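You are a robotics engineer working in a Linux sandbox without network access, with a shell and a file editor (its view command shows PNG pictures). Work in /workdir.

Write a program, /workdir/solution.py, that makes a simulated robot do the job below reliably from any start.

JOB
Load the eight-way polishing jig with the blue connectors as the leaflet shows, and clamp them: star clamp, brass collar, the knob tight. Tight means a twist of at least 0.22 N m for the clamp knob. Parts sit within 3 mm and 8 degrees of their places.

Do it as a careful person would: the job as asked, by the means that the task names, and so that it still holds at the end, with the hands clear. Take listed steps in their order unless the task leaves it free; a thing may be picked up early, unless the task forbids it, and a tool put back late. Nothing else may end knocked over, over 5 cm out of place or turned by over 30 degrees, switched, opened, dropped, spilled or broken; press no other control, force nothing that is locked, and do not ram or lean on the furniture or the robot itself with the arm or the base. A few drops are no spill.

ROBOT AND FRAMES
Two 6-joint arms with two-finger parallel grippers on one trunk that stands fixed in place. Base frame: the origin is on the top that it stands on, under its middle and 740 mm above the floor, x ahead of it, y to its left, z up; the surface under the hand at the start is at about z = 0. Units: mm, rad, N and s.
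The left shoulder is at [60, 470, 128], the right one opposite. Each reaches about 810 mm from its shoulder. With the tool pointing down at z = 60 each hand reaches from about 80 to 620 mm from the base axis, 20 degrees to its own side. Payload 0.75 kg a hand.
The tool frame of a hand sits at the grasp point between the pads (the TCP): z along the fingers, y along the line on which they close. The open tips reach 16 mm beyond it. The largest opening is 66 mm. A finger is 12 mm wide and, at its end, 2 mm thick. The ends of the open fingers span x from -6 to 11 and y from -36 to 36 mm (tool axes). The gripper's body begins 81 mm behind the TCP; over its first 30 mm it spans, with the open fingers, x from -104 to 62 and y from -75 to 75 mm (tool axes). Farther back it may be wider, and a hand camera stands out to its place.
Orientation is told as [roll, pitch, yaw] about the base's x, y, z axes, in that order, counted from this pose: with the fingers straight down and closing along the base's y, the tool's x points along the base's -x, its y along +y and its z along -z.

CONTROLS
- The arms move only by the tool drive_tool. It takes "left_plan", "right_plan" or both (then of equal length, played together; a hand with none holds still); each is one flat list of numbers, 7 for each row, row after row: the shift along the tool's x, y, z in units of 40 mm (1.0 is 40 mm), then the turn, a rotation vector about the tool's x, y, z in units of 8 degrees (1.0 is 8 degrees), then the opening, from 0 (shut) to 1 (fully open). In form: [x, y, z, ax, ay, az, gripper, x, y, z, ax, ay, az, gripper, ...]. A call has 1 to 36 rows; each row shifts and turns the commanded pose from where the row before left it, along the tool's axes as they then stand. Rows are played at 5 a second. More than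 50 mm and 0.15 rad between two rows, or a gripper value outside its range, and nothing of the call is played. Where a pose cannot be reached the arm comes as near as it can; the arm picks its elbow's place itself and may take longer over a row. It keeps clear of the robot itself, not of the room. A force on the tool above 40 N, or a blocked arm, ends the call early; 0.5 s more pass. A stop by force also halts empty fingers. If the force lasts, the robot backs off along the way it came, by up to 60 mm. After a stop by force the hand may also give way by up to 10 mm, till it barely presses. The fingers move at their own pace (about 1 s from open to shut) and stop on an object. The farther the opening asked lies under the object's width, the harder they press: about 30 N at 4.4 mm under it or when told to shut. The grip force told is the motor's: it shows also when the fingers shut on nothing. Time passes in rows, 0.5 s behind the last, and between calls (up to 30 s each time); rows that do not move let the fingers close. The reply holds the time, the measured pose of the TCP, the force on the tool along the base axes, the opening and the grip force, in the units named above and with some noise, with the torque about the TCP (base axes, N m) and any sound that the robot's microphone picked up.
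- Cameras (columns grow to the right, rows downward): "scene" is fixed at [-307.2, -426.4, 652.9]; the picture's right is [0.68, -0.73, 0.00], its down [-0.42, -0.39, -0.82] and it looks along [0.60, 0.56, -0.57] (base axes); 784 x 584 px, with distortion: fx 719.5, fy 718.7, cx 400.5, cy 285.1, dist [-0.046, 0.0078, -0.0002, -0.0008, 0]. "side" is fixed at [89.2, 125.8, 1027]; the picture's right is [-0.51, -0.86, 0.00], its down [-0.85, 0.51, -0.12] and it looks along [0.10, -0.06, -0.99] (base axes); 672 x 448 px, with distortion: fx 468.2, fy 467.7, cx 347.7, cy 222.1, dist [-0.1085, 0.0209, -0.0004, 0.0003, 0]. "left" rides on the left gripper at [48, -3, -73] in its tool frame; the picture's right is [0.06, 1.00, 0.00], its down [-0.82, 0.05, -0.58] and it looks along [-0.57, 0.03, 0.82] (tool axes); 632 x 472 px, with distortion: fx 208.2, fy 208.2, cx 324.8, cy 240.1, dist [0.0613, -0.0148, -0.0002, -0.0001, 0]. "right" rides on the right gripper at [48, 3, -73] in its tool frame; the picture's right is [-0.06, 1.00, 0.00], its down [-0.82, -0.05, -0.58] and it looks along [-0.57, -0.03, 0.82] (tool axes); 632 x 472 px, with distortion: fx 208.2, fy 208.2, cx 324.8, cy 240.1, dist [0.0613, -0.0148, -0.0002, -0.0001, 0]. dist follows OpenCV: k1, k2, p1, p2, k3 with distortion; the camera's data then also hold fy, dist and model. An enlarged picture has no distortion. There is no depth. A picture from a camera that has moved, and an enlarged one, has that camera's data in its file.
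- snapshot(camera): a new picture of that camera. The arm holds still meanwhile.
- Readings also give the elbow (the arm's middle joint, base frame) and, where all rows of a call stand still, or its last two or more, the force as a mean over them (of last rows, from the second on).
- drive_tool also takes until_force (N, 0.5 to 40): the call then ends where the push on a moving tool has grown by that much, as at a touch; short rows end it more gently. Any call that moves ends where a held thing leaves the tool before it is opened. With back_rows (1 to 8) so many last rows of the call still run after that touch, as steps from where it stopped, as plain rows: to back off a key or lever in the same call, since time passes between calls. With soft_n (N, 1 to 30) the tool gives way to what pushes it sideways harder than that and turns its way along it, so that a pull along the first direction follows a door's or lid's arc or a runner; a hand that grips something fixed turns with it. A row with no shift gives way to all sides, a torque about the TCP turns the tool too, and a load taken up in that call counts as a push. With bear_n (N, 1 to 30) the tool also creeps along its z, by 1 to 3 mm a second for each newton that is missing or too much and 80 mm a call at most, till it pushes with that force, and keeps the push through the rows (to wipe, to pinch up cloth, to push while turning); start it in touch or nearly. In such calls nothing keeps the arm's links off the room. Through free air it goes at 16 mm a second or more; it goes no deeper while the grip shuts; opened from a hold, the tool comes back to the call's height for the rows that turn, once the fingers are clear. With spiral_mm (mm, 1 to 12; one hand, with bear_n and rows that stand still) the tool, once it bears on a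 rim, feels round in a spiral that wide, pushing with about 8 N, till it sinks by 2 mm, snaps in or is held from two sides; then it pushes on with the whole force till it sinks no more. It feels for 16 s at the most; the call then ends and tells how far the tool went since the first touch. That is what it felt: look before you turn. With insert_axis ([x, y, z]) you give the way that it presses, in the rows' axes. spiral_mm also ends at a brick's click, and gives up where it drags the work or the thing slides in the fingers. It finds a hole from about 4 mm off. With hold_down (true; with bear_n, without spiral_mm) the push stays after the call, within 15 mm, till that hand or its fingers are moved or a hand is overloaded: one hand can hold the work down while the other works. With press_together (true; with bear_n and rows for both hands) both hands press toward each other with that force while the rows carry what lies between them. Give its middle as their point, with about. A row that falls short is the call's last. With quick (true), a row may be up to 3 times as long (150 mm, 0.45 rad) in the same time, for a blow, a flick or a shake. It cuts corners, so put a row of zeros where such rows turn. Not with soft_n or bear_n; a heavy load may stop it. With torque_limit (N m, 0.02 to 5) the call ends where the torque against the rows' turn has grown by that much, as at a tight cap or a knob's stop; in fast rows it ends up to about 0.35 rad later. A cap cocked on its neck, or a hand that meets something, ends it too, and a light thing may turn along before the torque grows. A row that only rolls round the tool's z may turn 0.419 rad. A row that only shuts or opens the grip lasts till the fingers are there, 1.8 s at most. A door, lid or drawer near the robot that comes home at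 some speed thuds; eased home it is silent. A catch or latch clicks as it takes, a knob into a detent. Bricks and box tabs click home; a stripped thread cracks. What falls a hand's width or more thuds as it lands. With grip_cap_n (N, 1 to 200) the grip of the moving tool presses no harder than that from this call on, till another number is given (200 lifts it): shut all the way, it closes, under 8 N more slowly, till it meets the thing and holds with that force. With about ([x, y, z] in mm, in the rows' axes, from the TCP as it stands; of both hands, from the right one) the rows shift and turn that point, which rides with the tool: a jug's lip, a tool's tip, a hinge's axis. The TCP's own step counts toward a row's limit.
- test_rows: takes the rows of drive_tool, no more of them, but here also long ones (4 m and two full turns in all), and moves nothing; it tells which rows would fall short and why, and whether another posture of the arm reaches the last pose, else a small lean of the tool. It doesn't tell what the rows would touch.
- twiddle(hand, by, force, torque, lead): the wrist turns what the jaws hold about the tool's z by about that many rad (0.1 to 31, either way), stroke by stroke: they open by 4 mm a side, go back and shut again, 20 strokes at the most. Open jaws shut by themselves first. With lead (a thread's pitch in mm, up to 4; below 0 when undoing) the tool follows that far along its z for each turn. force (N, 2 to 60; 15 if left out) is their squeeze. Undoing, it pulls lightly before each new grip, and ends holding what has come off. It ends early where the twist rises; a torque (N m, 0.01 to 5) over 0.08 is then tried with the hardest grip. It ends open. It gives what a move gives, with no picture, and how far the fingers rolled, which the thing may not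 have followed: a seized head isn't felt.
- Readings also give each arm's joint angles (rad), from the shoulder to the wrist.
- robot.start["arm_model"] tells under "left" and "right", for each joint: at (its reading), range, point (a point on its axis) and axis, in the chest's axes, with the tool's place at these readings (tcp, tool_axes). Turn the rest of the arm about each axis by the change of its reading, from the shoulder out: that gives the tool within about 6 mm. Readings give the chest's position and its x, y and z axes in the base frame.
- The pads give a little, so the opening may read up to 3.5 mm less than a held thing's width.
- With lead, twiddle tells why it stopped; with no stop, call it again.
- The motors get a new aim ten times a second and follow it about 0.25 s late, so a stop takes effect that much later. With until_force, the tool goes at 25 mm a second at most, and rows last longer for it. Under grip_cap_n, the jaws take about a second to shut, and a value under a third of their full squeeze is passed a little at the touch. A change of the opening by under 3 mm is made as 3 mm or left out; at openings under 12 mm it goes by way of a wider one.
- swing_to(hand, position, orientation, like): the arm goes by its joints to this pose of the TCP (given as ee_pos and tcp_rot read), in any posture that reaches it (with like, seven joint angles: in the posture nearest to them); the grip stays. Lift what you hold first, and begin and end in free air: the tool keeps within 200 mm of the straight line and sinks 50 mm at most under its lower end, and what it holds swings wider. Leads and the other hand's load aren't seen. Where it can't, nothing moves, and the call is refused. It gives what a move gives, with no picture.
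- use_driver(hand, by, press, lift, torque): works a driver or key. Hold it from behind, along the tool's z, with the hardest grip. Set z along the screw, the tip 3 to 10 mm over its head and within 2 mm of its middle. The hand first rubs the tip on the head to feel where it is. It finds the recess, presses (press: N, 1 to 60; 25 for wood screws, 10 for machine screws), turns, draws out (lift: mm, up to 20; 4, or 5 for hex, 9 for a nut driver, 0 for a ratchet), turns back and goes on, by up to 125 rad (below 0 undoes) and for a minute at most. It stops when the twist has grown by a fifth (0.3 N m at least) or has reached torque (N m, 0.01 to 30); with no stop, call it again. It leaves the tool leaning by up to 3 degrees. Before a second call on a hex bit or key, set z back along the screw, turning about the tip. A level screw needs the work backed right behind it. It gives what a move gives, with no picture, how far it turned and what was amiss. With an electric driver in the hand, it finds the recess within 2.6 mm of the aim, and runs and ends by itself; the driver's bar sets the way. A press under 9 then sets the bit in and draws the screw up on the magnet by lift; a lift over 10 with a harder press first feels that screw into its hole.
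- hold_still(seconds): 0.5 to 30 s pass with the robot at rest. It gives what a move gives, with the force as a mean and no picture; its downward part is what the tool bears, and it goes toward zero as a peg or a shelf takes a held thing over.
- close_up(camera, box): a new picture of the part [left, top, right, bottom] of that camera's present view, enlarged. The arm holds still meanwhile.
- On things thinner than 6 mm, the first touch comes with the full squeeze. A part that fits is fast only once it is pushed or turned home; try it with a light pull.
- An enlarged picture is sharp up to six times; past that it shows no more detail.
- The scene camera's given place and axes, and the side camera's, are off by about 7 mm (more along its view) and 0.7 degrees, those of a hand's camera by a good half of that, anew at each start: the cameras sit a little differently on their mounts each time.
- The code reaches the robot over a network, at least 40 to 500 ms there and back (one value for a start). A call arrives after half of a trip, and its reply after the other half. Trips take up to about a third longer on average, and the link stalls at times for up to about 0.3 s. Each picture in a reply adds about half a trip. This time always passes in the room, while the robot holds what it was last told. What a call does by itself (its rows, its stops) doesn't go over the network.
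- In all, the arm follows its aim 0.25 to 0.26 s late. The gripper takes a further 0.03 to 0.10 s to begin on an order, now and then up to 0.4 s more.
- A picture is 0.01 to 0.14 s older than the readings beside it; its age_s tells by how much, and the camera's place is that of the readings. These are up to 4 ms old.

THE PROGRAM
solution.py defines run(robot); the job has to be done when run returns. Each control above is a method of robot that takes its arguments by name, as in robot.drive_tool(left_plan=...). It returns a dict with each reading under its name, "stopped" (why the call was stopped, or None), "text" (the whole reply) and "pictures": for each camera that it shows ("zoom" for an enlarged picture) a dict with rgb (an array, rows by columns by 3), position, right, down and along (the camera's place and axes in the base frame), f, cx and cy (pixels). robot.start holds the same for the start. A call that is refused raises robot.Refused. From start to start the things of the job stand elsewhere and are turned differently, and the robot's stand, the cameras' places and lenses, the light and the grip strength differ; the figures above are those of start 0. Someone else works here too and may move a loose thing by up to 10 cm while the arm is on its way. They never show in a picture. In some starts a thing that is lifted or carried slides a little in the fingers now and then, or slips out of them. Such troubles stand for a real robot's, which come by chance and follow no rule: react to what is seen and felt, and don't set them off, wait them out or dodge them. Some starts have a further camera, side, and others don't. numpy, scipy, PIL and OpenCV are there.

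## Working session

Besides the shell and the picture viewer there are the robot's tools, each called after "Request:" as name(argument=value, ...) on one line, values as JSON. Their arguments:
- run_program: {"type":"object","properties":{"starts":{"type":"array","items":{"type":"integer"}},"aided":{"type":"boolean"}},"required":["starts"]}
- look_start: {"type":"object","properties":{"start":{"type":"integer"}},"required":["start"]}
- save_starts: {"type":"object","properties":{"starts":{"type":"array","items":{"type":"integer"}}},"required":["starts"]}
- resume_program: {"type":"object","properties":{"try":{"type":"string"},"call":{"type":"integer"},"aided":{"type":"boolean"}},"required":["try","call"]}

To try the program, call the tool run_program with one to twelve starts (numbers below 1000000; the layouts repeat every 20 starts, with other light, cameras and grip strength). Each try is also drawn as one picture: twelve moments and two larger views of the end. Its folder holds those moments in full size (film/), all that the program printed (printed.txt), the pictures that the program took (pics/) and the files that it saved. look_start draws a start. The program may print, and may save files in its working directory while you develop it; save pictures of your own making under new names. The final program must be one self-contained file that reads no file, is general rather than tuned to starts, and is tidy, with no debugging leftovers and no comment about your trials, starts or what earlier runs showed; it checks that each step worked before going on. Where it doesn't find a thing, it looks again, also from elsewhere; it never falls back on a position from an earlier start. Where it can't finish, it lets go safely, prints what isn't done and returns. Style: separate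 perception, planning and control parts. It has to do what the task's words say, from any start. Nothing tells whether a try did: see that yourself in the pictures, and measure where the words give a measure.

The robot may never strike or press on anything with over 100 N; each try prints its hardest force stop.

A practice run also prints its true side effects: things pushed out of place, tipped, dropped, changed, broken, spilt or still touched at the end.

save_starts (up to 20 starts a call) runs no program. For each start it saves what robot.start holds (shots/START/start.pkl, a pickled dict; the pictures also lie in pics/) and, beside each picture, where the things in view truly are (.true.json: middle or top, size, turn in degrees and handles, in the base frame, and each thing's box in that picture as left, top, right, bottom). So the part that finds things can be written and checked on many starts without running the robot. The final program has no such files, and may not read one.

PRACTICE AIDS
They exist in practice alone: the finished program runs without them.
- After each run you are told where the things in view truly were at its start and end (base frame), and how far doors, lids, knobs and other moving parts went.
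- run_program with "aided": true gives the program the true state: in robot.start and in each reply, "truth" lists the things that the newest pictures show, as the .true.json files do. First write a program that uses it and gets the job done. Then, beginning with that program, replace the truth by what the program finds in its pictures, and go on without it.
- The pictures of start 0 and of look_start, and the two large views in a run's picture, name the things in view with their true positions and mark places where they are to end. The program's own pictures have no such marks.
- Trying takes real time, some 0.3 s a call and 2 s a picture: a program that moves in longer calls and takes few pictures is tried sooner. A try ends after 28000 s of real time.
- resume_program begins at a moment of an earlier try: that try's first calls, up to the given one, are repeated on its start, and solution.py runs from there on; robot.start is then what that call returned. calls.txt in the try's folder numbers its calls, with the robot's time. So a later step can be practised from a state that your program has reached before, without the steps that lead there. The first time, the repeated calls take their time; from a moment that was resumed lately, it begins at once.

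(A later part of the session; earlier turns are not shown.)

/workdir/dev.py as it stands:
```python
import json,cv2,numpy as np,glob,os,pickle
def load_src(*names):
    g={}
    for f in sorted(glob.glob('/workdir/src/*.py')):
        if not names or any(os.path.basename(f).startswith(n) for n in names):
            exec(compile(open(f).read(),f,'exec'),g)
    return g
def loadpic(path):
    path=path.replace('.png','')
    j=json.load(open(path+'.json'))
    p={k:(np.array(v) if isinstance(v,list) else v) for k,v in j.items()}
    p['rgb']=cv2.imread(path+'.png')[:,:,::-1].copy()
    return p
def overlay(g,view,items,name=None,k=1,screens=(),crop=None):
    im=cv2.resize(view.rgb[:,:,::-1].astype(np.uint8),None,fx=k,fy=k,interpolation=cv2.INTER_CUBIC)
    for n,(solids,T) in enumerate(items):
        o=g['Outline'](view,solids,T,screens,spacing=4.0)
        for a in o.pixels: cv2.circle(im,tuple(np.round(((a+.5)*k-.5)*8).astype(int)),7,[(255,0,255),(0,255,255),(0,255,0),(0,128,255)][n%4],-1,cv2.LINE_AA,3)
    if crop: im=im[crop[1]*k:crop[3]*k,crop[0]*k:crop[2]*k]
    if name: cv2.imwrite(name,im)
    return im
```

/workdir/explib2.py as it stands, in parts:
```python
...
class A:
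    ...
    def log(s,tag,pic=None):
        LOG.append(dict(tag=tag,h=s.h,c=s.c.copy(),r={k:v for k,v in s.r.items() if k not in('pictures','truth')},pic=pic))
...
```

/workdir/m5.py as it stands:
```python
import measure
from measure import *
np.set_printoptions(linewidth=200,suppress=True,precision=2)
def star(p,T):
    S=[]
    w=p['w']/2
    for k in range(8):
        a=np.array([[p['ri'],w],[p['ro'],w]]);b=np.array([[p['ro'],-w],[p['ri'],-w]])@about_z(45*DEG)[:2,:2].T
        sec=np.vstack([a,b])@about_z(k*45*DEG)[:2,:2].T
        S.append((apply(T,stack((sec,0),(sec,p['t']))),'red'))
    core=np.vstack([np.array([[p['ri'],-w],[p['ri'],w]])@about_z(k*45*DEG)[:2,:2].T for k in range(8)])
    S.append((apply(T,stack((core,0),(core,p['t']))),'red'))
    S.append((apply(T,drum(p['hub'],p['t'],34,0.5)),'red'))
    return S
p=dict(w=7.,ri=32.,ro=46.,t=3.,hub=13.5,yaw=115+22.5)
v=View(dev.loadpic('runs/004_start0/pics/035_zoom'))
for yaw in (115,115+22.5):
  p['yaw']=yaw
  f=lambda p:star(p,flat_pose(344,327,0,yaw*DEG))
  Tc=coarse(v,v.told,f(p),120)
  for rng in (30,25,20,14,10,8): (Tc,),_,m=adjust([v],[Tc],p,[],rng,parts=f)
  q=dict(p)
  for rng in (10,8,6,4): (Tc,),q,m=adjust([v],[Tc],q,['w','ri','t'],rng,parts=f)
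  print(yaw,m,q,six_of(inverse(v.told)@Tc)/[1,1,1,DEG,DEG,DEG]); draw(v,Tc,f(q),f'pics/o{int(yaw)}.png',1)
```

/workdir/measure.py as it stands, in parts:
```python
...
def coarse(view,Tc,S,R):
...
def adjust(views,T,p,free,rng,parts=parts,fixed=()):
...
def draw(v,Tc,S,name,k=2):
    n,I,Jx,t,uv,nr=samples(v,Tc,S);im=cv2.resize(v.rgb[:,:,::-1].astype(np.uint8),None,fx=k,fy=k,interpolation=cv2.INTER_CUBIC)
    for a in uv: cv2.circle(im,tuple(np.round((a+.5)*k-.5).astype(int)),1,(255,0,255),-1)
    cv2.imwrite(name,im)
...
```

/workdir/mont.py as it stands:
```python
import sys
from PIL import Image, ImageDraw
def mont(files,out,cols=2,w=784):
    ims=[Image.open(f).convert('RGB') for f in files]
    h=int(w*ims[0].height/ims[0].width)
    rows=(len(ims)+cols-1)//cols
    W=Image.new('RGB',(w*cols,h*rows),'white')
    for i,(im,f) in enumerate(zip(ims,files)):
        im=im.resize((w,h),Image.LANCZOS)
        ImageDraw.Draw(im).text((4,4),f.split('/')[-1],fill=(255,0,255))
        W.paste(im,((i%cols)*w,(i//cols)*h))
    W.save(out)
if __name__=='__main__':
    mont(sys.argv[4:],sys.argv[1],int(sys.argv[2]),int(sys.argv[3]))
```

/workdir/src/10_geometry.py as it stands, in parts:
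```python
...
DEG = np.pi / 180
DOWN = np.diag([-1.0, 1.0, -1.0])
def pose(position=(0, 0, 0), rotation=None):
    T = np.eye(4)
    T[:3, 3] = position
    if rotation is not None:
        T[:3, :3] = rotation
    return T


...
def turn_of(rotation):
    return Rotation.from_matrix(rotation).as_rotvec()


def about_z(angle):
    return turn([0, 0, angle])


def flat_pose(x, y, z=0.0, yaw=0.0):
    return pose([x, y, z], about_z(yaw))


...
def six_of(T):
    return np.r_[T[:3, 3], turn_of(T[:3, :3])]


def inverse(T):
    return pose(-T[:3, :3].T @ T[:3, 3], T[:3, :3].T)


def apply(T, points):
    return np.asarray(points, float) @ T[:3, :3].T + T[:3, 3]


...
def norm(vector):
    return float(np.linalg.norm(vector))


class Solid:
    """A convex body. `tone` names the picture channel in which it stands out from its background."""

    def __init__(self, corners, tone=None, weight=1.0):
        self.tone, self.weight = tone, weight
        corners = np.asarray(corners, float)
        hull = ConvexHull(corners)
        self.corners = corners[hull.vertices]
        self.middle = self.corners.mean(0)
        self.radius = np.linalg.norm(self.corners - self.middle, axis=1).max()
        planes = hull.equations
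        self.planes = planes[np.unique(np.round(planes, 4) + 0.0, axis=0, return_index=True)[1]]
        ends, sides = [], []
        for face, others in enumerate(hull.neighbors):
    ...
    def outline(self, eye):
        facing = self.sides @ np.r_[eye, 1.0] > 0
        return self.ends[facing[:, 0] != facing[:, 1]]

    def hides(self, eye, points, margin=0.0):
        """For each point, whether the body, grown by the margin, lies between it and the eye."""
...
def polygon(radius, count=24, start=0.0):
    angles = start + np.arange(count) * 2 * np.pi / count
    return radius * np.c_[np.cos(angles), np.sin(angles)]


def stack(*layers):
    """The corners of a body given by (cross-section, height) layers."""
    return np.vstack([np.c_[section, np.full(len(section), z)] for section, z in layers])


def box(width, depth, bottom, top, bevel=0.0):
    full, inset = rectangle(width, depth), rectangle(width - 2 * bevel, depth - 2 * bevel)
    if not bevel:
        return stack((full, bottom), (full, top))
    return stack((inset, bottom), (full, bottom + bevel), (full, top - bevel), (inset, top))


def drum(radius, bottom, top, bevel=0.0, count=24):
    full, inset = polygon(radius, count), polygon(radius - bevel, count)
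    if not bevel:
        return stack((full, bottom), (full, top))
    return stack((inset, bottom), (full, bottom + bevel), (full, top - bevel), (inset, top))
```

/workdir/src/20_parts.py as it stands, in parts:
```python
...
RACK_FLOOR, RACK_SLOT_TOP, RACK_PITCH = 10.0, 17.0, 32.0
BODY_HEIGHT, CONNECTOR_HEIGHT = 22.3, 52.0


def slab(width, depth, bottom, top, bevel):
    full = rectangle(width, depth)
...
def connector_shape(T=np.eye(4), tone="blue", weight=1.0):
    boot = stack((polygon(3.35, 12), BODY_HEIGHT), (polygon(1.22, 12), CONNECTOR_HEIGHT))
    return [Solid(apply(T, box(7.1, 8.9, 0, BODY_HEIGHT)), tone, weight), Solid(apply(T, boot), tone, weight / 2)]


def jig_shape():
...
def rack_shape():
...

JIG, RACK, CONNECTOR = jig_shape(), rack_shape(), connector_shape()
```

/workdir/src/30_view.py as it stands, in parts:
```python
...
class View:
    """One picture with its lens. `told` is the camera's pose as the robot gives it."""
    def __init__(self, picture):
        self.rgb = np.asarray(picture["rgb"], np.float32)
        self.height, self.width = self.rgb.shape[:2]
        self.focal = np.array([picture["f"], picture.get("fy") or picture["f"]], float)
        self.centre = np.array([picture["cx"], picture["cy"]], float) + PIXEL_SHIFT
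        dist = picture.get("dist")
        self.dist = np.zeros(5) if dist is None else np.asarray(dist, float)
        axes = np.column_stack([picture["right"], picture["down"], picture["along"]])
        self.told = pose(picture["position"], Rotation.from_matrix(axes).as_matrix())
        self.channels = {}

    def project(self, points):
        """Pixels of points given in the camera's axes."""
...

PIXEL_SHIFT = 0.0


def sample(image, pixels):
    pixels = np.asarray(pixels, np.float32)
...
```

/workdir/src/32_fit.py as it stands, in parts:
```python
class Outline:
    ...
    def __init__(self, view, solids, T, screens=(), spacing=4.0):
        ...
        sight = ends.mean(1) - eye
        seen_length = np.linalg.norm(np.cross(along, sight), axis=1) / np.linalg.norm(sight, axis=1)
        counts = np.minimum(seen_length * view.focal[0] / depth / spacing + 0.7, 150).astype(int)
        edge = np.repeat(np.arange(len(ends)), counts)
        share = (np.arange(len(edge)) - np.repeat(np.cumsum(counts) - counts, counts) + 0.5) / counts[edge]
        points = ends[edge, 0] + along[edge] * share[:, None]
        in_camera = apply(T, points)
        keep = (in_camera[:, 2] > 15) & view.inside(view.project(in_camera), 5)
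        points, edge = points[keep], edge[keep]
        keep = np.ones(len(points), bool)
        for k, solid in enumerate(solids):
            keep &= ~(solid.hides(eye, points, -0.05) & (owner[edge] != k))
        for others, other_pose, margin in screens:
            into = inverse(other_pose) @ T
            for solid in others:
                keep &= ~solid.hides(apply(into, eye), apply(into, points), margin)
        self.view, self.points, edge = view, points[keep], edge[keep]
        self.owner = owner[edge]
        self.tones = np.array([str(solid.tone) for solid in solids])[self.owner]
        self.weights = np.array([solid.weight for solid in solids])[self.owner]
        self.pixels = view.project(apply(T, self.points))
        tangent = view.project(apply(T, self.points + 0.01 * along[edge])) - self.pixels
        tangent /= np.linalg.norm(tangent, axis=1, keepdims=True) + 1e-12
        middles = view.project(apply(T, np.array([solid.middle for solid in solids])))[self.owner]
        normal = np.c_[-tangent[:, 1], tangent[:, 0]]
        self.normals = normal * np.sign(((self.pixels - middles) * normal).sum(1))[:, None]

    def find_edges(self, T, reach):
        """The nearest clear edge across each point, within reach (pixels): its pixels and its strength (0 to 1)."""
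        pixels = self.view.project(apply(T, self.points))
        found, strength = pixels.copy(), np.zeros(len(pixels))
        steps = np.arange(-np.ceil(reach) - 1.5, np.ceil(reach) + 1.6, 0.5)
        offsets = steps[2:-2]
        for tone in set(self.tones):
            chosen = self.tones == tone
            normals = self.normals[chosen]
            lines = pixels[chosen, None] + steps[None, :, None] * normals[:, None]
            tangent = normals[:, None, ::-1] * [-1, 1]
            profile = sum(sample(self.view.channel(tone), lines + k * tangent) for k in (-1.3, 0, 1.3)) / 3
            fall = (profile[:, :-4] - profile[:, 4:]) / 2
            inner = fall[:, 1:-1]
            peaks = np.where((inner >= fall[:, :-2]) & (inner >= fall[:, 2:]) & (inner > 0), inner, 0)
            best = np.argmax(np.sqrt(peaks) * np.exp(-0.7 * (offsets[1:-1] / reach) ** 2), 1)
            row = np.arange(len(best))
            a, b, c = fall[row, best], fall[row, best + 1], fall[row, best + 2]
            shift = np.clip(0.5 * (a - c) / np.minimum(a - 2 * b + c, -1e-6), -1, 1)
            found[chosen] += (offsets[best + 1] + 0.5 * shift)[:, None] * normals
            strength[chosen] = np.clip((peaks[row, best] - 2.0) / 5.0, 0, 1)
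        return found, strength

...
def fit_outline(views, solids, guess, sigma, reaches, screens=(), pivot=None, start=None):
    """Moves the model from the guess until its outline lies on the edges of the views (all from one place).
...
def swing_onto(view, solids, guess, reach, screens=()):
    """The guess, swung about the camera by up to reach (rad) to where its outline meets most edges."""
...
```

View /workdir/pics/a.png

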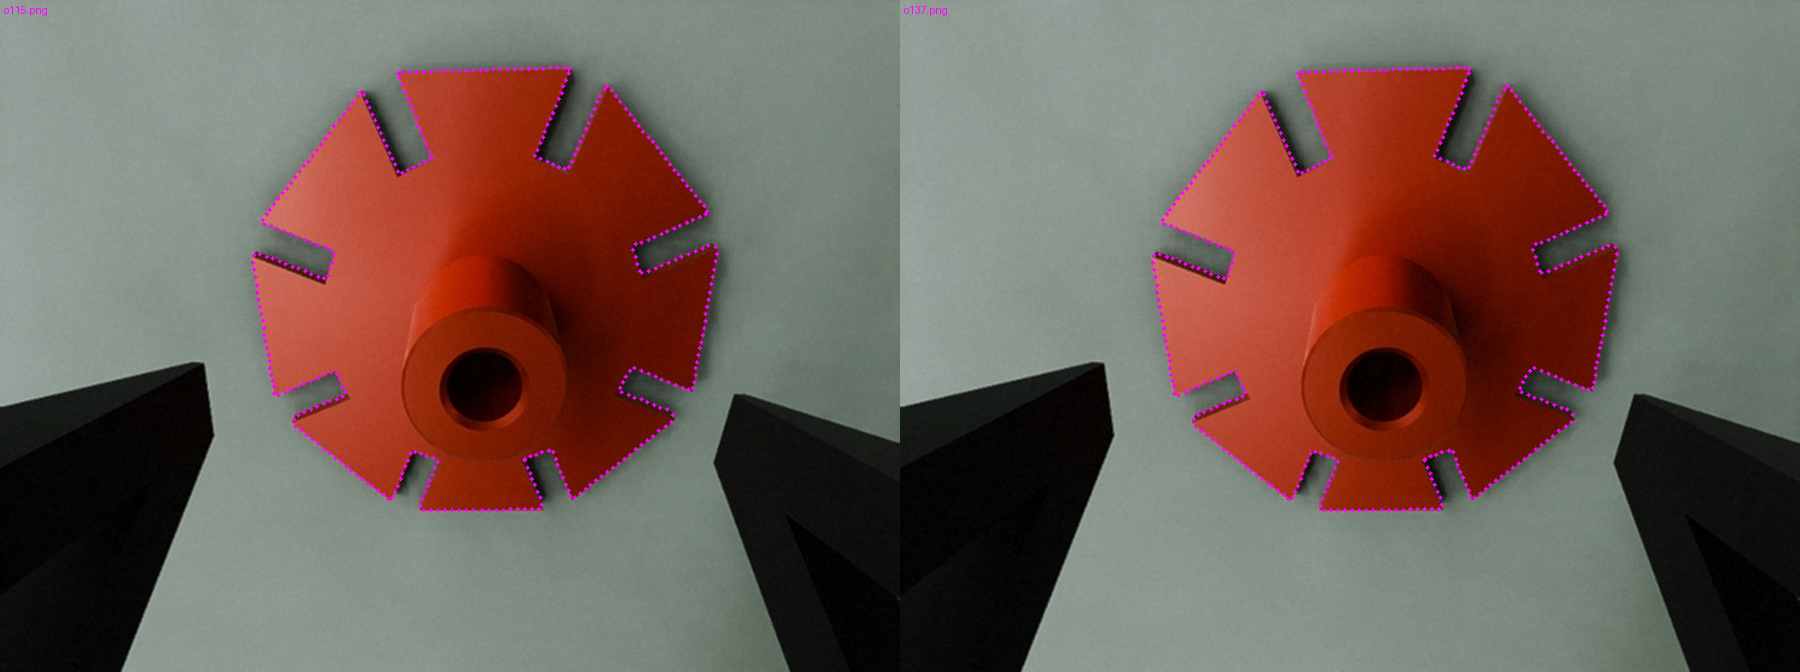

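```bash
cd /workdir && cat > m6.py <<'E'
import measure
from measure import *
exec(open('m5.py').read().split("p=dict(w=7.")[0])
p=dict(w=7.,ri=31.6,ro=46.,t=3.8,hub=13.5)
v=View(dev.loadpic('runs/004_start0/pics/035_zoom'))
f=lambda p:star(p,flat_pose(344,327,0,115*DEG))
Tc=coarse(v,v.told,f(p),120)
for rng in (30,25,20,14,10,8,5): (Tc,),_,m=adjust([v],[Tc],p,[],rng,parts=f)
def circ(im,v,Tc,c,r,z,k=1,col=(0,255,255)):
    for a in v.project(apply(inverse(Tc),np.c_[polygon(r,40)+c,np.full(40,z)])): cv2.circle(im,tuple(np.round((a+.5)*k-.5).astype(int)),1,col,-1)
im=cv2.resize(v.rgb[:,:,::-1].astype(np.uint8),None,fx=2,fy=2,interpolation=cv2.INTER_CUBIC);print(im.shape)
for r,z in ((13,34),(13,4),(7.5,34),(6.5,33)): circ(im,v,Tc,[344,327],r,z,2)
h,w=im.shape[:2];cv2.imwrite('pics/o0.png',im[int(h*.3):int(h*.8),int(w*.35):int(w*.75)])
# collar, knob in the scene zooms
measure.SAME=True
def knob(p,T):
    S=[]
    for k in range(6): S.append((apply(T@flat_pose(0,0,0,(k*60+p['yaw'])*DEG)@flat_pose(p['R']-p['r'],0),drum(p['r'],0,20,0.6,16)),'dark'))
    S.append((apply(T,drum(p['core'],0,20,0.6)),'dark'))
    return S
v=View(dev.loadpic('runs/002_start4/pics/009_zoom'))
best=[]
for yaw in (0,15,30,45):
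    p=dict(R=18.5,r=6,core=15.5,yaw=yaw);f=lambda p:knob(p,flat_pose(281,-144,0,-17*DEG))
    Tc=coarse(v,v.told,f(p),250)
    for rng in (30,20,14,10,8): (Tc,),p,m=adjust([v],[Tc],p,['R','r','core','yaw'] if rng<30 else [],rng,parts=f)
    print(m,p,six_of(inverse(v.told)@Tc));best.append((m,Tc,p))
m,Tc,p=min(best,key=lambda b:b[0]);draw(v,Tc,f(p),'pics/o1.png',1)
v=View(dev.loadpic('runs/002_start4/pics/008_zoom'))
p=dict(R=15,b=.6);f=lambda p:[(apply(flat_pose(390,264),drum(p['R'],0,12,p['b'],36)),'brass')]
Tc=coarse(v,v.told,f(p),250)
for rng in (30,20,14,10,8): (Tc,),p,m=adjust([v],[Tc],p,['R'] if rng<30 else [],rng,parts=f)
print(m,p,six_of(inverse(v.told)@Tc));draw(v,Tc,f(p),'pics/o2.png',1);im=cv2.imread('pics/o2.png')
for r,z in ((7,12),(6,11)): circ(im,v,Tc,[390,264],r,z)
cv2.imwrite('pics/o2.png',im)
E
python3 m6.py; python3 mont.py pics/a.png 3 660 pics/o0.png pics/o1.png pics/o2.png runs/004_start0/pics/0{41,45,49}_zoom.png
```

```text
(944, 1264, 3)
1.140825823047623 {'R': np.float64(20.10838927611365), 'r': np.float64(16.526076253092242), 'core': np.float64(19.468937023371865), 'yaw': np.float64(4.059173630967356)} [ 206.33    6.23 -133.52    0.03   -0.17    0.18]
0.3902732536203749 {'R': np.float64(23.705707390140685), 'r': np.float64(8.096223752735964), 'core': np.float64(20.559331847926387), 'yaw': np.float64(21.698573917128357)} [-153.29  -29.36 -241.22    0.03    0.1     0.1 ]
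0.3743829450485703 {'R': np.float64(24.150201263240636), 'r': np.float64(8.308421449379225), 'core': np.float64(20.981720483460848), 'yaw': np.float64(35.02021789402235)} [  -3.18   -5.51 -296.48    0.02   -0.05   -0.08]
0.3212567442496054 {'R': np.float64(24.220226875691193), 'r': np.float64(8.296768084629349), 'core': np.float64(21.041987768884397), 'yaw': np.float64(53.348818151313104)} [ 227.78   -2.69 -308.14    0.02   -0.27   -0.32]
0.1888061599349079 {'R': np.float64(15.426771139159694), 'b': 0.6} [ 3.66 -3.23 31.78 -0.01 -0.01 -0.  ]
```

View /workdir/pics/a.png

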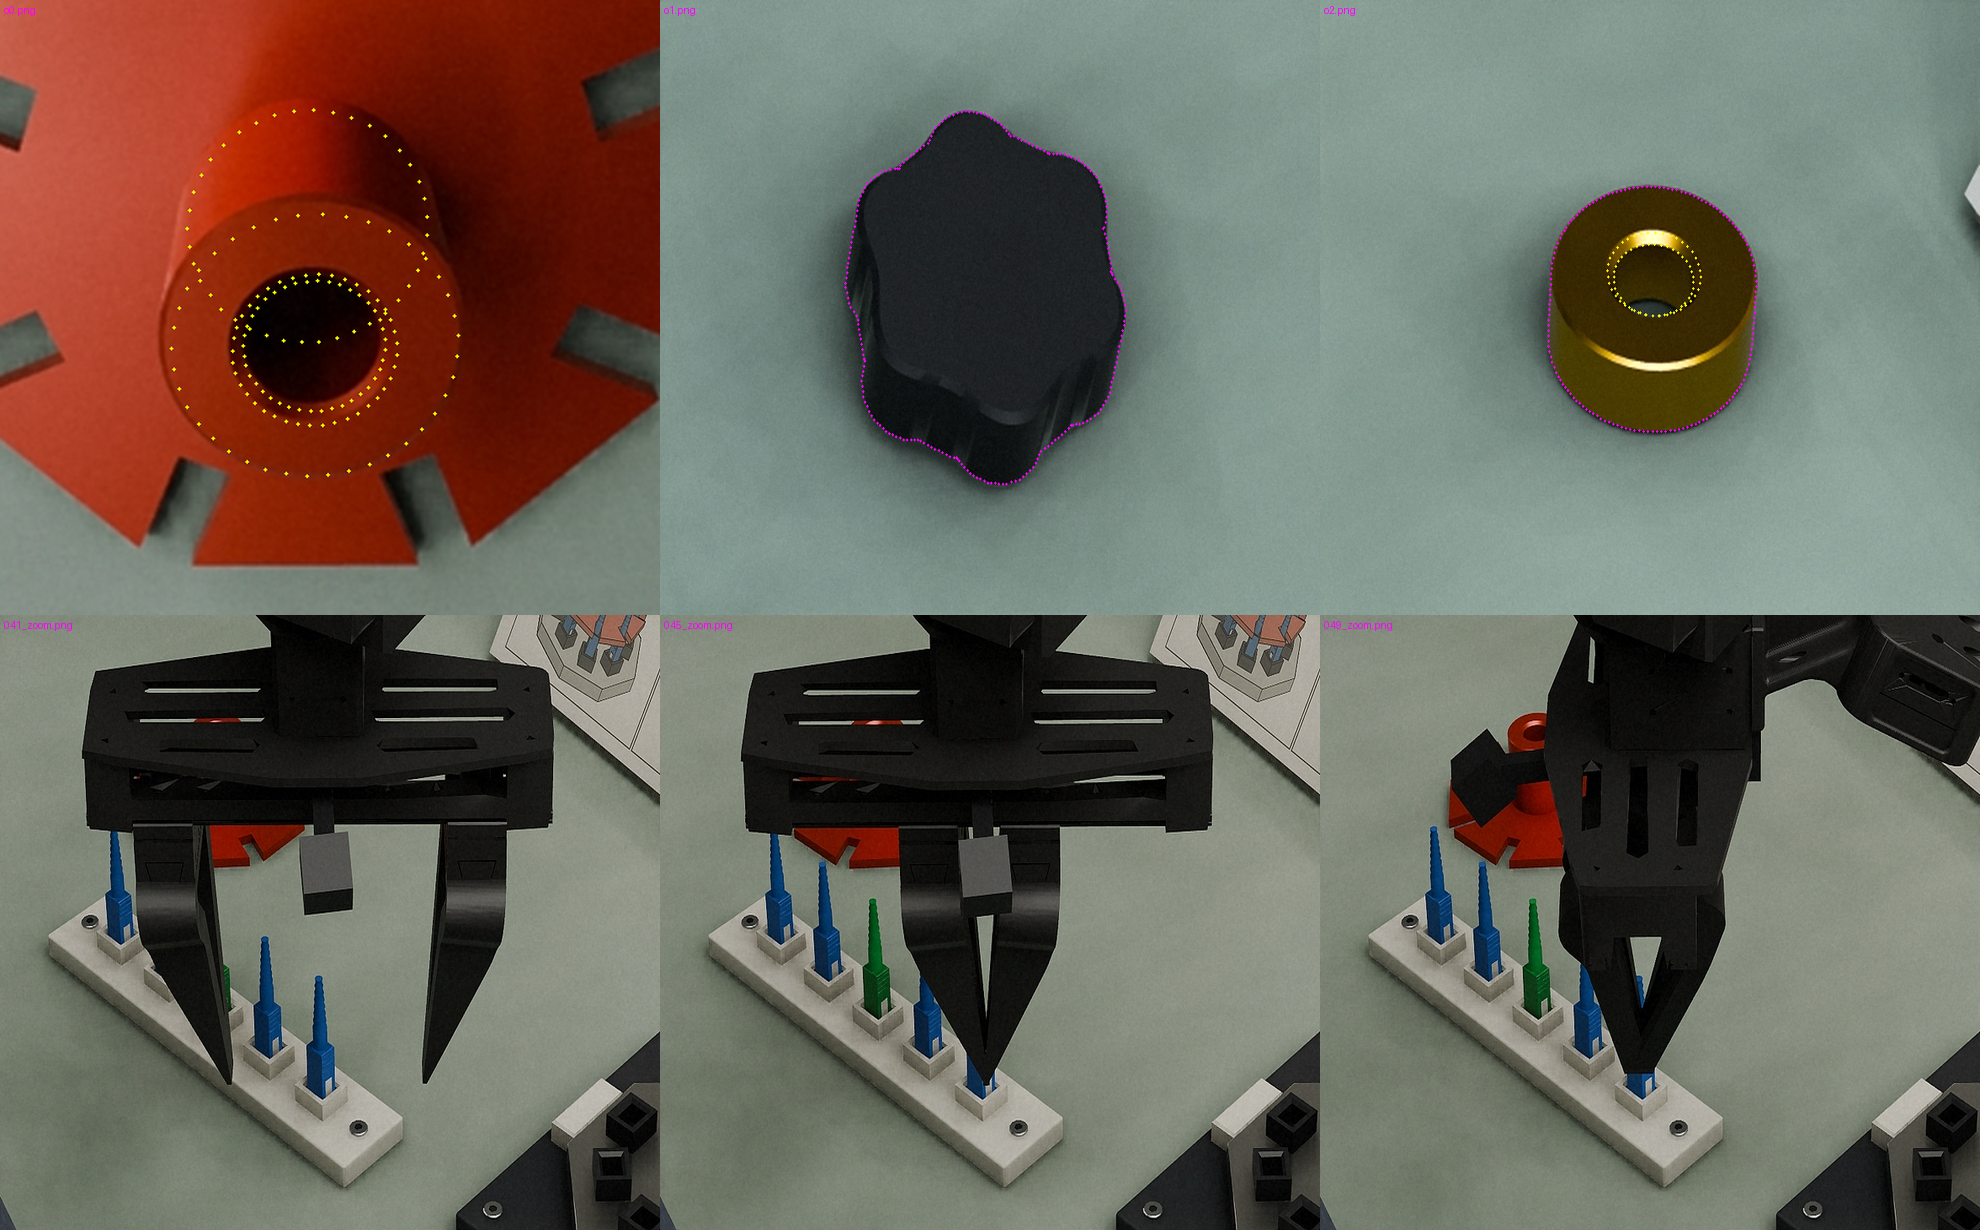

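```bash
cd /workdir && cat > m7.py <<'E'
import measure
from measure import *
measure.SAME=True
def knob(p,T):
    S=[]
    for k in range(6): S.append((apply(T@flat_pose(0,0,0,(k*60+p['yaw'])*DEG)@flat_pose(p['R']-p['r'],0),drum(p['r'],p['z0'],20,0.6,16)),'dark'))
    S.append((apply(T,drum(p['core'],p['z0'],20,0.6)),'dark'))
    return S
v=View(dev.loadpic('runs/002_start4/pics/009_zoom'))
p=dict(R=18.5,r=6,core=15.8,yaw=33,z0=5);f=lambda p:knob(p,flat_pose(281,-144,0,-17*DEG))
Tc=coarse(v,v.told,f(p),250)
for rng in (30,20,14,10,8): (Tc,),p,m=adjust([v],[Tc],p,['r','core','yaw','z0'] if rng<30 else [],rng,parts=f)
print(m,p,six_of(inverse(v.told)@Tc))
E
python3 m7.py
python3 - <<'E'
import re
s=open('/workdir/src/10_geometry.py').read()
s=s.replace('''    """A convex body. `tone` names the picture channel in which it stands out from its background."""

    def __init__(self, corners, tone=None, weight=1.0):
        self.tone, self.weight = tone, weight
''','''    """A convex piece of a model. `tone` names the picture channel in which it stands out from its background;
    pieces with the same `body` show no edge against each other."""

    def __init__(self, corners, tone=None, weight=1.0, body=None):
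        self.tone, self.weight, self.body = tone, weight, body
''')
open('/workdir/src/10_geometry.py','w').write(s)
s=open('/workdir/src/30_view.py').read()
s=s.replace(" + PIXEL_SHIFT","").replace("PIXEL_SHIFT = 0.0\n\n\n","")
open('/workdir/src/30_view.py','w').write(s)
s=open('/workdir/src/32_fit.py').read()
a=s.index("        points, edge = points[keep], edge[keep]\n");b=s.index("    def find_edges")
s=s[:a]+'''        points, edge = points[keep], edge[keep]
        owner = owner[edge]
        outward = np.cross(along[edge], points - eye)
        outward *= np.sign(((points - np.array([solid.middle for solid in solids])[owner]) * outward).sum(1))[:, None]
        outward /= np.linalg.norm(outward, axis=1, keepdims=True) + 1e-12
        beside = eye + 3 * (points - eye + outward * (2 * depth[edge] / view.focal[0])[:, None])
        bodies = np.array([str(solid.body) for solid in solids])[owner]
        keep = np.ones(len(points), bool)
        for k, solid in enumerate(solids):
            keep &= ~(solid.hides(eye, points, -0.05) & (owner != k))
            if solid.body:
                keep &= ~(solid.hides(eye, beside) & (owner != k) & (bodies == solid.body))
        for others, other_pose, margin in screens:
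            into = inverse(other_pose) @ T
            for solid in others:
                keep &= ~solid.hides(apply(into, eye), apply(into, points), margin)
        self.view, self.points, self.owner = view, points[keep], owner[keep]
        self.tones = np.array([str(solid.tone) for solid in solids])[self.owner]
        self.weights = np.array([solid.weight for solid in solids])[self.owner]
        self.pixels = view.project(apply(T, self.points))
        tangent = view.project(apply(T, self.points + 0.01 * along[edge[keep]])) - self.pixels
        normal = np.c_[-tangent[:, 1], tangent[:, 0]] / (np.linalg.norm(tangent, axis=1, keepdims=True) + 1e-12)
        away = view.project(apply(T, self.points + 0.1 * outward[keep])) - self.pixels
        self.normals = normal * np.sign((away * normal).sum(1))[:, None]

'''+s[b:]
open('/workdir/src/32_fit.py','w').write(s)
E
cat > t1.py <<'E'
import dev,pickle,numpy as np,cv2
g=dev.load_src('10','20','30','32','50');globals().update(g)
am,LOG,j=pickle.load(open('runs/008_start25/log.pkl','rb'))
ims=[l['pic']['rgb'][:,:,::-1] for l in LOG if l['pic'] is not None and l['h']=='left' and l['tag'] in('svA','svB','rack','jig')]
cv2.imwrite('pics/a.png',np.vstack([np.hstack(ims[:3]),np.hstack(ims[3:6])]))
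E
python3 t1.py
```

```text
0.41072578090828005 {'R': 18.5, 'r': np.float64(6.5727283337890965), 'core': np.float64(16.137979369407127), 'yaw': np.float64(32.84783992347378), 'z0': np.float64(4.944323217029201)} [ 2.70136639e+01  1.72490712e+01  1.80611893e+01 -4.25904844e-03
 -4.03322391e-02 -4.41553626e-02]
```

View /workdir/pics/a.png

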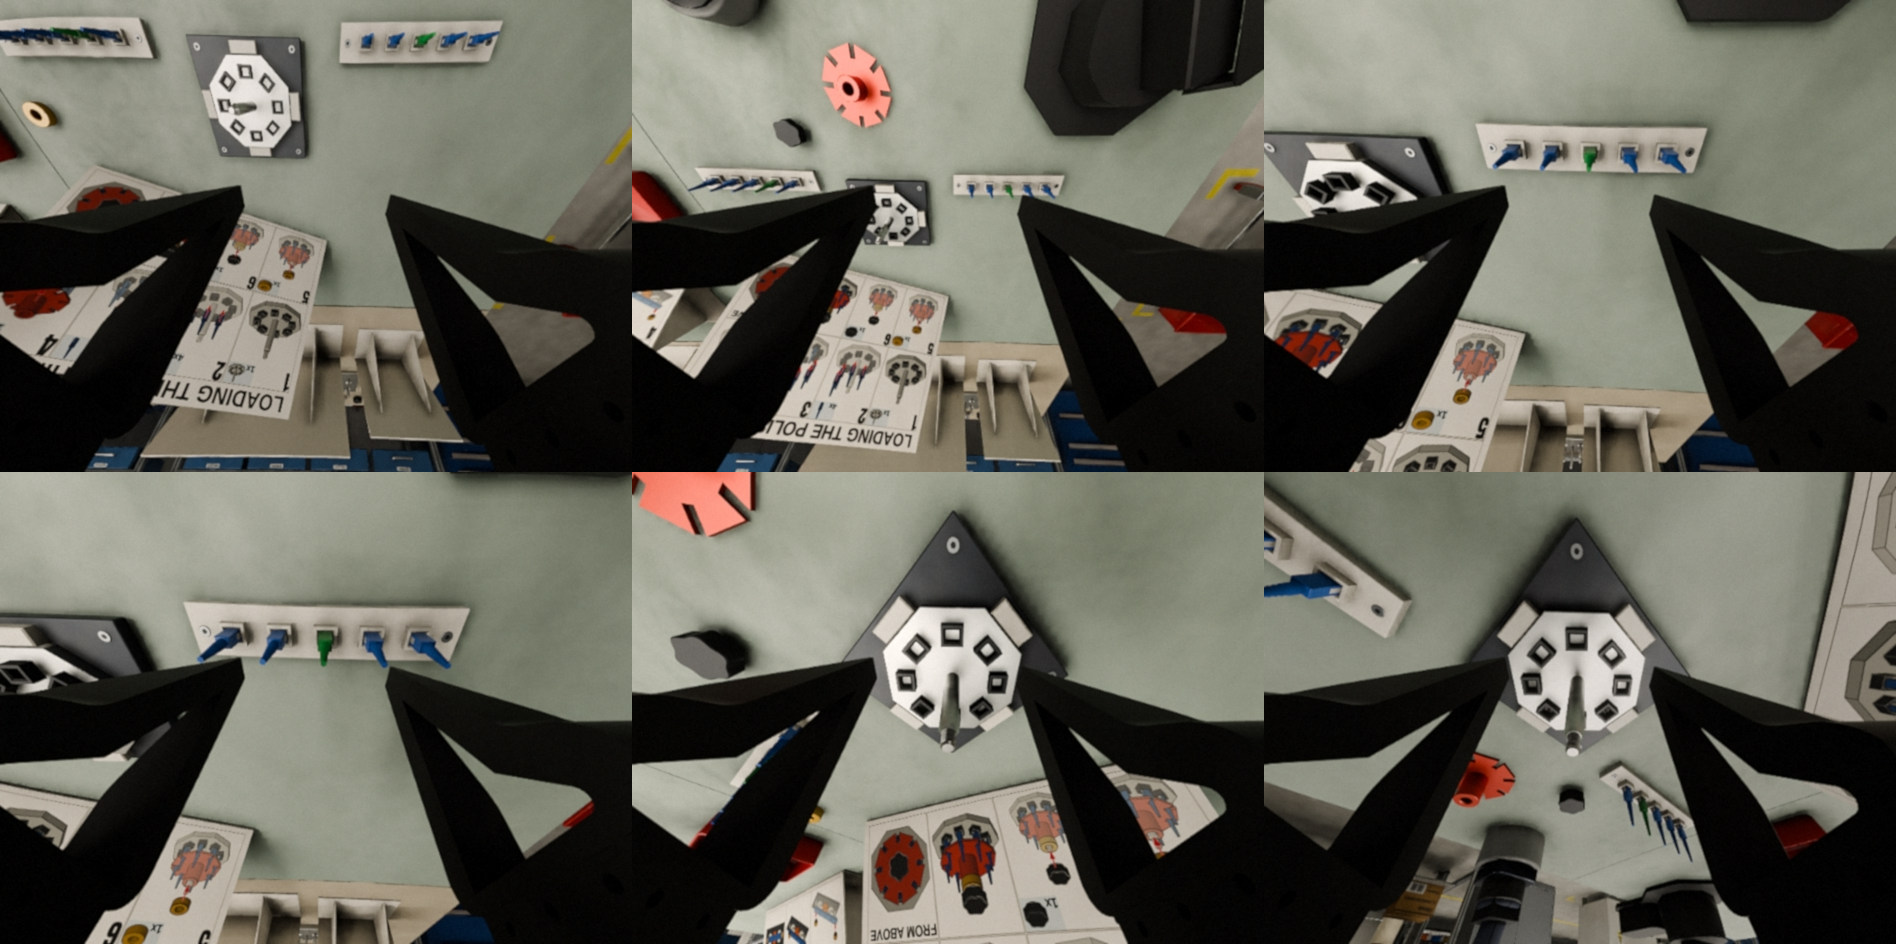

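```bash
cd /workdir && python3 - <<'E'
s=open('/workdir/src/20_parts.py').read()
s=s.replace('''    return [Solid(apply(T, box(7.1, 8.9, 0, BODY_HEIGHT)), tone, weight), Solid(apply(T, boot), tone, weight / 2)]''',
'''    return [Solid(apply(T, box(7.1, 8.9, 0, BODY_HEIGHT)), tone, weight, "connector"),
            Solid(apply(T, boot), tone, weight / 2, "connector")]''')
s=s.replace('''JIG, RACK, CONNECTOR = jig_shape(), rack_shape(), connector_shape()''','''def star_shape():
    def slot_corner(index, radius, side):
        return about_z(index * 45 * DEG)[:2, :2] @ [radius, 3.5 * side]

    sections = [np.array([slot_corner(k, 31.6, side) for k in range(8) for side in (-1, 1)])]
    sections += [np.array([slot_corner(k + step, radius, side) for radius in (31.6, 46.0)
                           for step, side in ((0, 1), (1, -1))]) for k in range(8)]
    pieces = [stack((section, 0), (section, STAR_PLATE)) for section in sections]
    return [Solid(piece, "red", body="star") for piece in pieces + [drum(13.5, STAR_PLATE, STAR_HEIGHT, 0.5)]]


def knob_shape():
    lobes = [apply(flat_pose(0, 0, 0, k * 60 * DEG) @ flat_pose(11.95, 0), drum(6.55, 5, KNOB_HEIGHT, 0.6, 12))
             for k in range(6)]
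    return [Solid(piece, "dark", body="knob") for piece in lobes + [drum(16.1, 5, KNOB_HEIGHT, 0.6), drum(9, 0, 5)]]


def finger_shape(opening):
    """Both fingers in the tool's frame. Only their straight ends have an outline."""
    def section(z, side):
        share = (FINGER_TIP - z) / 40
        xs, ys = (0 - 14.5 * share, 10 + 7.84 * share), (4.06 * share, 1.66 + 18.1 * share)
        return np.array([[x, side * (opening / 2 + y)] for x in xs for y in ys]), z

    solids = []
    for side in (-1, 1):
        knee = np.array([[x, side * (opening / 2 + y)] for x in (-22, 24) for y in (3, 32)])
        solids.append(Solid(stack(section(FINGER_TIP, side), section(-9, side)), "dark", body="finger"))
        solids.append(Solid(stack(section(-9, side), section(-24, side), (knee, -42), (knee, -80)), body="finger"))
    return solids


JIG, RACK, CONNECTOR, STAR, KNOB = jig_shape(), rack_shape(), connector_shape(), star_shape(), knob_shape()
COLLAR = [Solid(drum(15.0, 0, COLLAR_HEIGHT, 0.6, 32), "brass")]''')
s=s.replace("BODY_HEIGHT, CONNECTOR_HEIGHT = 22.3, 52.0\n","BODY_HEIGHT, CONNECTOR_HEIGHT = 22.3, 52.0\nSTAR_PLATE, STAR_HEIGHT, COLLAR_HEIGHT, KNOB_HEIGHT = 3.8, 34.0, 12.0, 20.0\nFINGER_TIP = 16.0\n")
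open('/workdir/src/20_parts.py','w').write(s)
E
cat > t2.py <<'E'
import dev,pickle,numpy as np,cv2,time
g=dev.load_src('10','20','30','32','50');globals().update(g)
np.set_printoptions(linewidth=200,suppress=True,precision=2)
def tool_pose(r,h): return pose(r[h+'_ee_pos'],Rotation.from_euler('xyz',r[h+'_tcp_rot']).as_matrix()@DOWN)
out={};ims=[]
for s in (21,22,25,29,32):
    am,LOG,j=pickle.load(open(f'runs/008_start{s}/log.pkl','rb'))
    for h in ('left','right'):
        for n,l in enumerate([l for l in LOG if l['tag'] in('fing','svB') and l['h']==h]):
            v=View(l['pic']);M=inverse(tool_pose(l['r'],h))@v.told;w=l['r'][h+'_gripper_width'];F=finger_shape(w)
            t=time.time()
            G=inverse(M);T=swing_onto(v,F,G,0.11)
            f=fit_outline([v],F,G,[3,3,3,.005,.005,.005],[.04,.03,.02,.012,.008,.005],pivot=np.eye(4),start=T)
            M1=inverse(f.T)
            print(s,h,l['tag'],w,(M1-M)[:3,3],turn_of((inverse(M)@M1)[:3,:3])/DEG,round(f.support,2),f.count,'tip',apply(f.T,[5,0,16.]),round(time.time()-t,2))
            if n==1: out[s,h]=M1
            if n==0 and s in (21,25,32):
                F2=[Solid(x.corners,'dark',body='f') for x in F];ims.append(dev.overlay(g,v,[(F2,f.T)]))
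pickle.dump(out,open('F.pkl','wb'))
cv2.imwrite('pics/a.png',np.vstack([np.hstack(ims[:3]),np.hstack(ims[3:6])]))
E
python3 t2.py
```

```text
21 left svB 66.0 [ 0.12 -4.18 -2.11] [-0.17  0.01 -0.35] 0.97 63 tip [  4.42 -17.54  99.61] 0.06
21 left fing 66.0 [ 0.48 -4.51 -2.04] [-0.41  0.09 -0.38] 0.97 142 tip [  4.58 -17.58  99.71] 0.08
21 left fing 19.8 [ 1.66 -4.22 -4.76] [-0.34 -0.02 -0.14] 0.78 105 tip [  4.46 -18.25 102.35] 0.07
21 right svB 66.0 [-3.05 -0.42  3.74] [ 0.07 -0.11  0.27] 0.9 63 tip [  0.51 -16.37  93.31] 0.05
21 right fing 66.0 [-2.33 -1.08  1.55] [ 0.03 -0.06  0.09] 0.72 110 tip [  1.2  -17.07  95.41] 0.07
21 right fing 19.5 [-3.19 -0.91  4.14] [-0.02 -0.17  0.41] 0.99 150 tip [  0.58 -16.42  93.5 ] 0.08
22 left svB 66.0 [ 3.45  0.12 -5.8 ] [-0.11  0.09 -0.45] 0.95 58 tip [  0.08 -16.64 104.25] 0.05
22 left fing 66.0 [ 3.78 -0.37 -6.24] [-0.27  0.19 -0.54] 0.92 133 tip [  0.26 -16.84 104.69] 0.08
22 left fing 19.4 [ 3.47  0.21 -5.49] [-0.17  0.07 -0.48] 1.0 130 tip [  0.22 -16.72 104.3 ] 0.07
22 right svB 66.0 [-3.26  2.38  4.16] [ 0.08 -0.09 -0.11] 0.97 68 tip [ -2.14 -16.33  92.94] 0.05
22 right fing 66.0 [-3.32  2.97  3.9 ] [ 0.17 -0.46 -0.19] 0.97 148 tip [ -2.07 -16.36  93.18] 0.07
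22 right fing 19.6 [-2.35  2.55  3.79] [ 0.1  -0.49 -0.12] 0.95 144 tip [ -2.11 -16.52  93.8 ] 0.07
25 left svB 66.0 [-2.22  4.77  1.  ] [-0.08  0.12 -0.06] 0.93 62 tip [ -4.01 -17.95  95.55] 0.04
25 left fing 66.0 [-2.04  4.54  0.66] [-0.15  0.19 -0.05] 0.96 145 tip [ -3.91 -18.1   95.91] 0.07
25 left fing 20.1 [-1.59  4.18  0.67] [-0.22  0.29 -0.13] 1.0 144 tip [ -3.94 -18.04  95.76] 0.06
25 right svB 66.0 [ 5.07 -0.79 -1.38] [ 0.01 -0.02  0.15] 0.8 51 tip [  1.19 -13.2  102.23] 0.04
25 right fing 66.0 [ 5.58 -0.86 -1.81] [-0.22 -0.03  0.2 ] 0.85 126 tip [  1.29 -13.46 102.82] 0.07
25 right fing 19.5 [ 6.39 -1.46 -2.16] [-0.23  0.    0.23] 0.96 129 tip [  1.35 -13.51 103.63] 0.09
29 left svB 65.9 [-4.91 -0.49 -0.56] [-0.02  0.15 -0.13] 0.98 65 tip [  0.44 -19.76  95.44] 0.06
29 left fing 65.9 [-4.89 -1.3  -0.87] [ 0.01  0.51 -0.1 ] 0.99 151 tip [  0.63 -19.84  95.75] 0.07
29 left fing 19.4 [-4.73 -0.97 -1.11] [ 0.06  0.38 -0.14] 0.96 135 tip [  0.63 -19.82  95.84] 0.06
29 right svB 65.9 [2.92 0.61 1.75] [ 0.04 -0.01  0.19] 0.98 65 tip [ -0.53 -13.07  98.45] 0.04
29 right fing 65.9 [3.04 0.71 1.42] [ 0.05 -0.12  0.22] 0.97 149 tip [ -0.45 -13.13  98.79] 0.07
29 right fing 19.4 [3.   0.51 1.82] [ 0.03 -0.13  0.32] 1.0 143 tip [ -0.42 -13.06  98.6 ] 0.06
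32 left svB 66.0 [-3.48 -1.8  -0.67] [ 0.02  0.03 -0.19] 0.98 65 tip [  2.29 -18.65  96.61] 0.04
32 left fing 66.0 [-3.46 -2.16 -1.2 ] [ 0.08  0.09 -0.22] 0.97 147 tip [  2.44 -18.76  97.01] 0.06
32 left fing 19.8 [-2.6  -1.93 -1.16] [ 0.13  0.08 -0.21] 0.89 125 tip [  2.42 -18.89  97.48] 0.05
32 right svB 66.0 [-6.06 -6.34 -0.54] [ 0.01 -0.09  0.02] 0.51 34 tip [  5.9  -21.69  95.04] 0.04
32 right fing 66.0 [-4.08 -8.25 -6.51] [ 0.07 -0.06  0.09] 0.46 64 tip [  7.98 -23.51 101.02] 0.05
32 right fing 19.4 [-8.12 -4.3   5.54] [ 0.13 -0.12  0.1 ] 0.83 131 tip [  3.57 -19.72  88.84] 0.05
```

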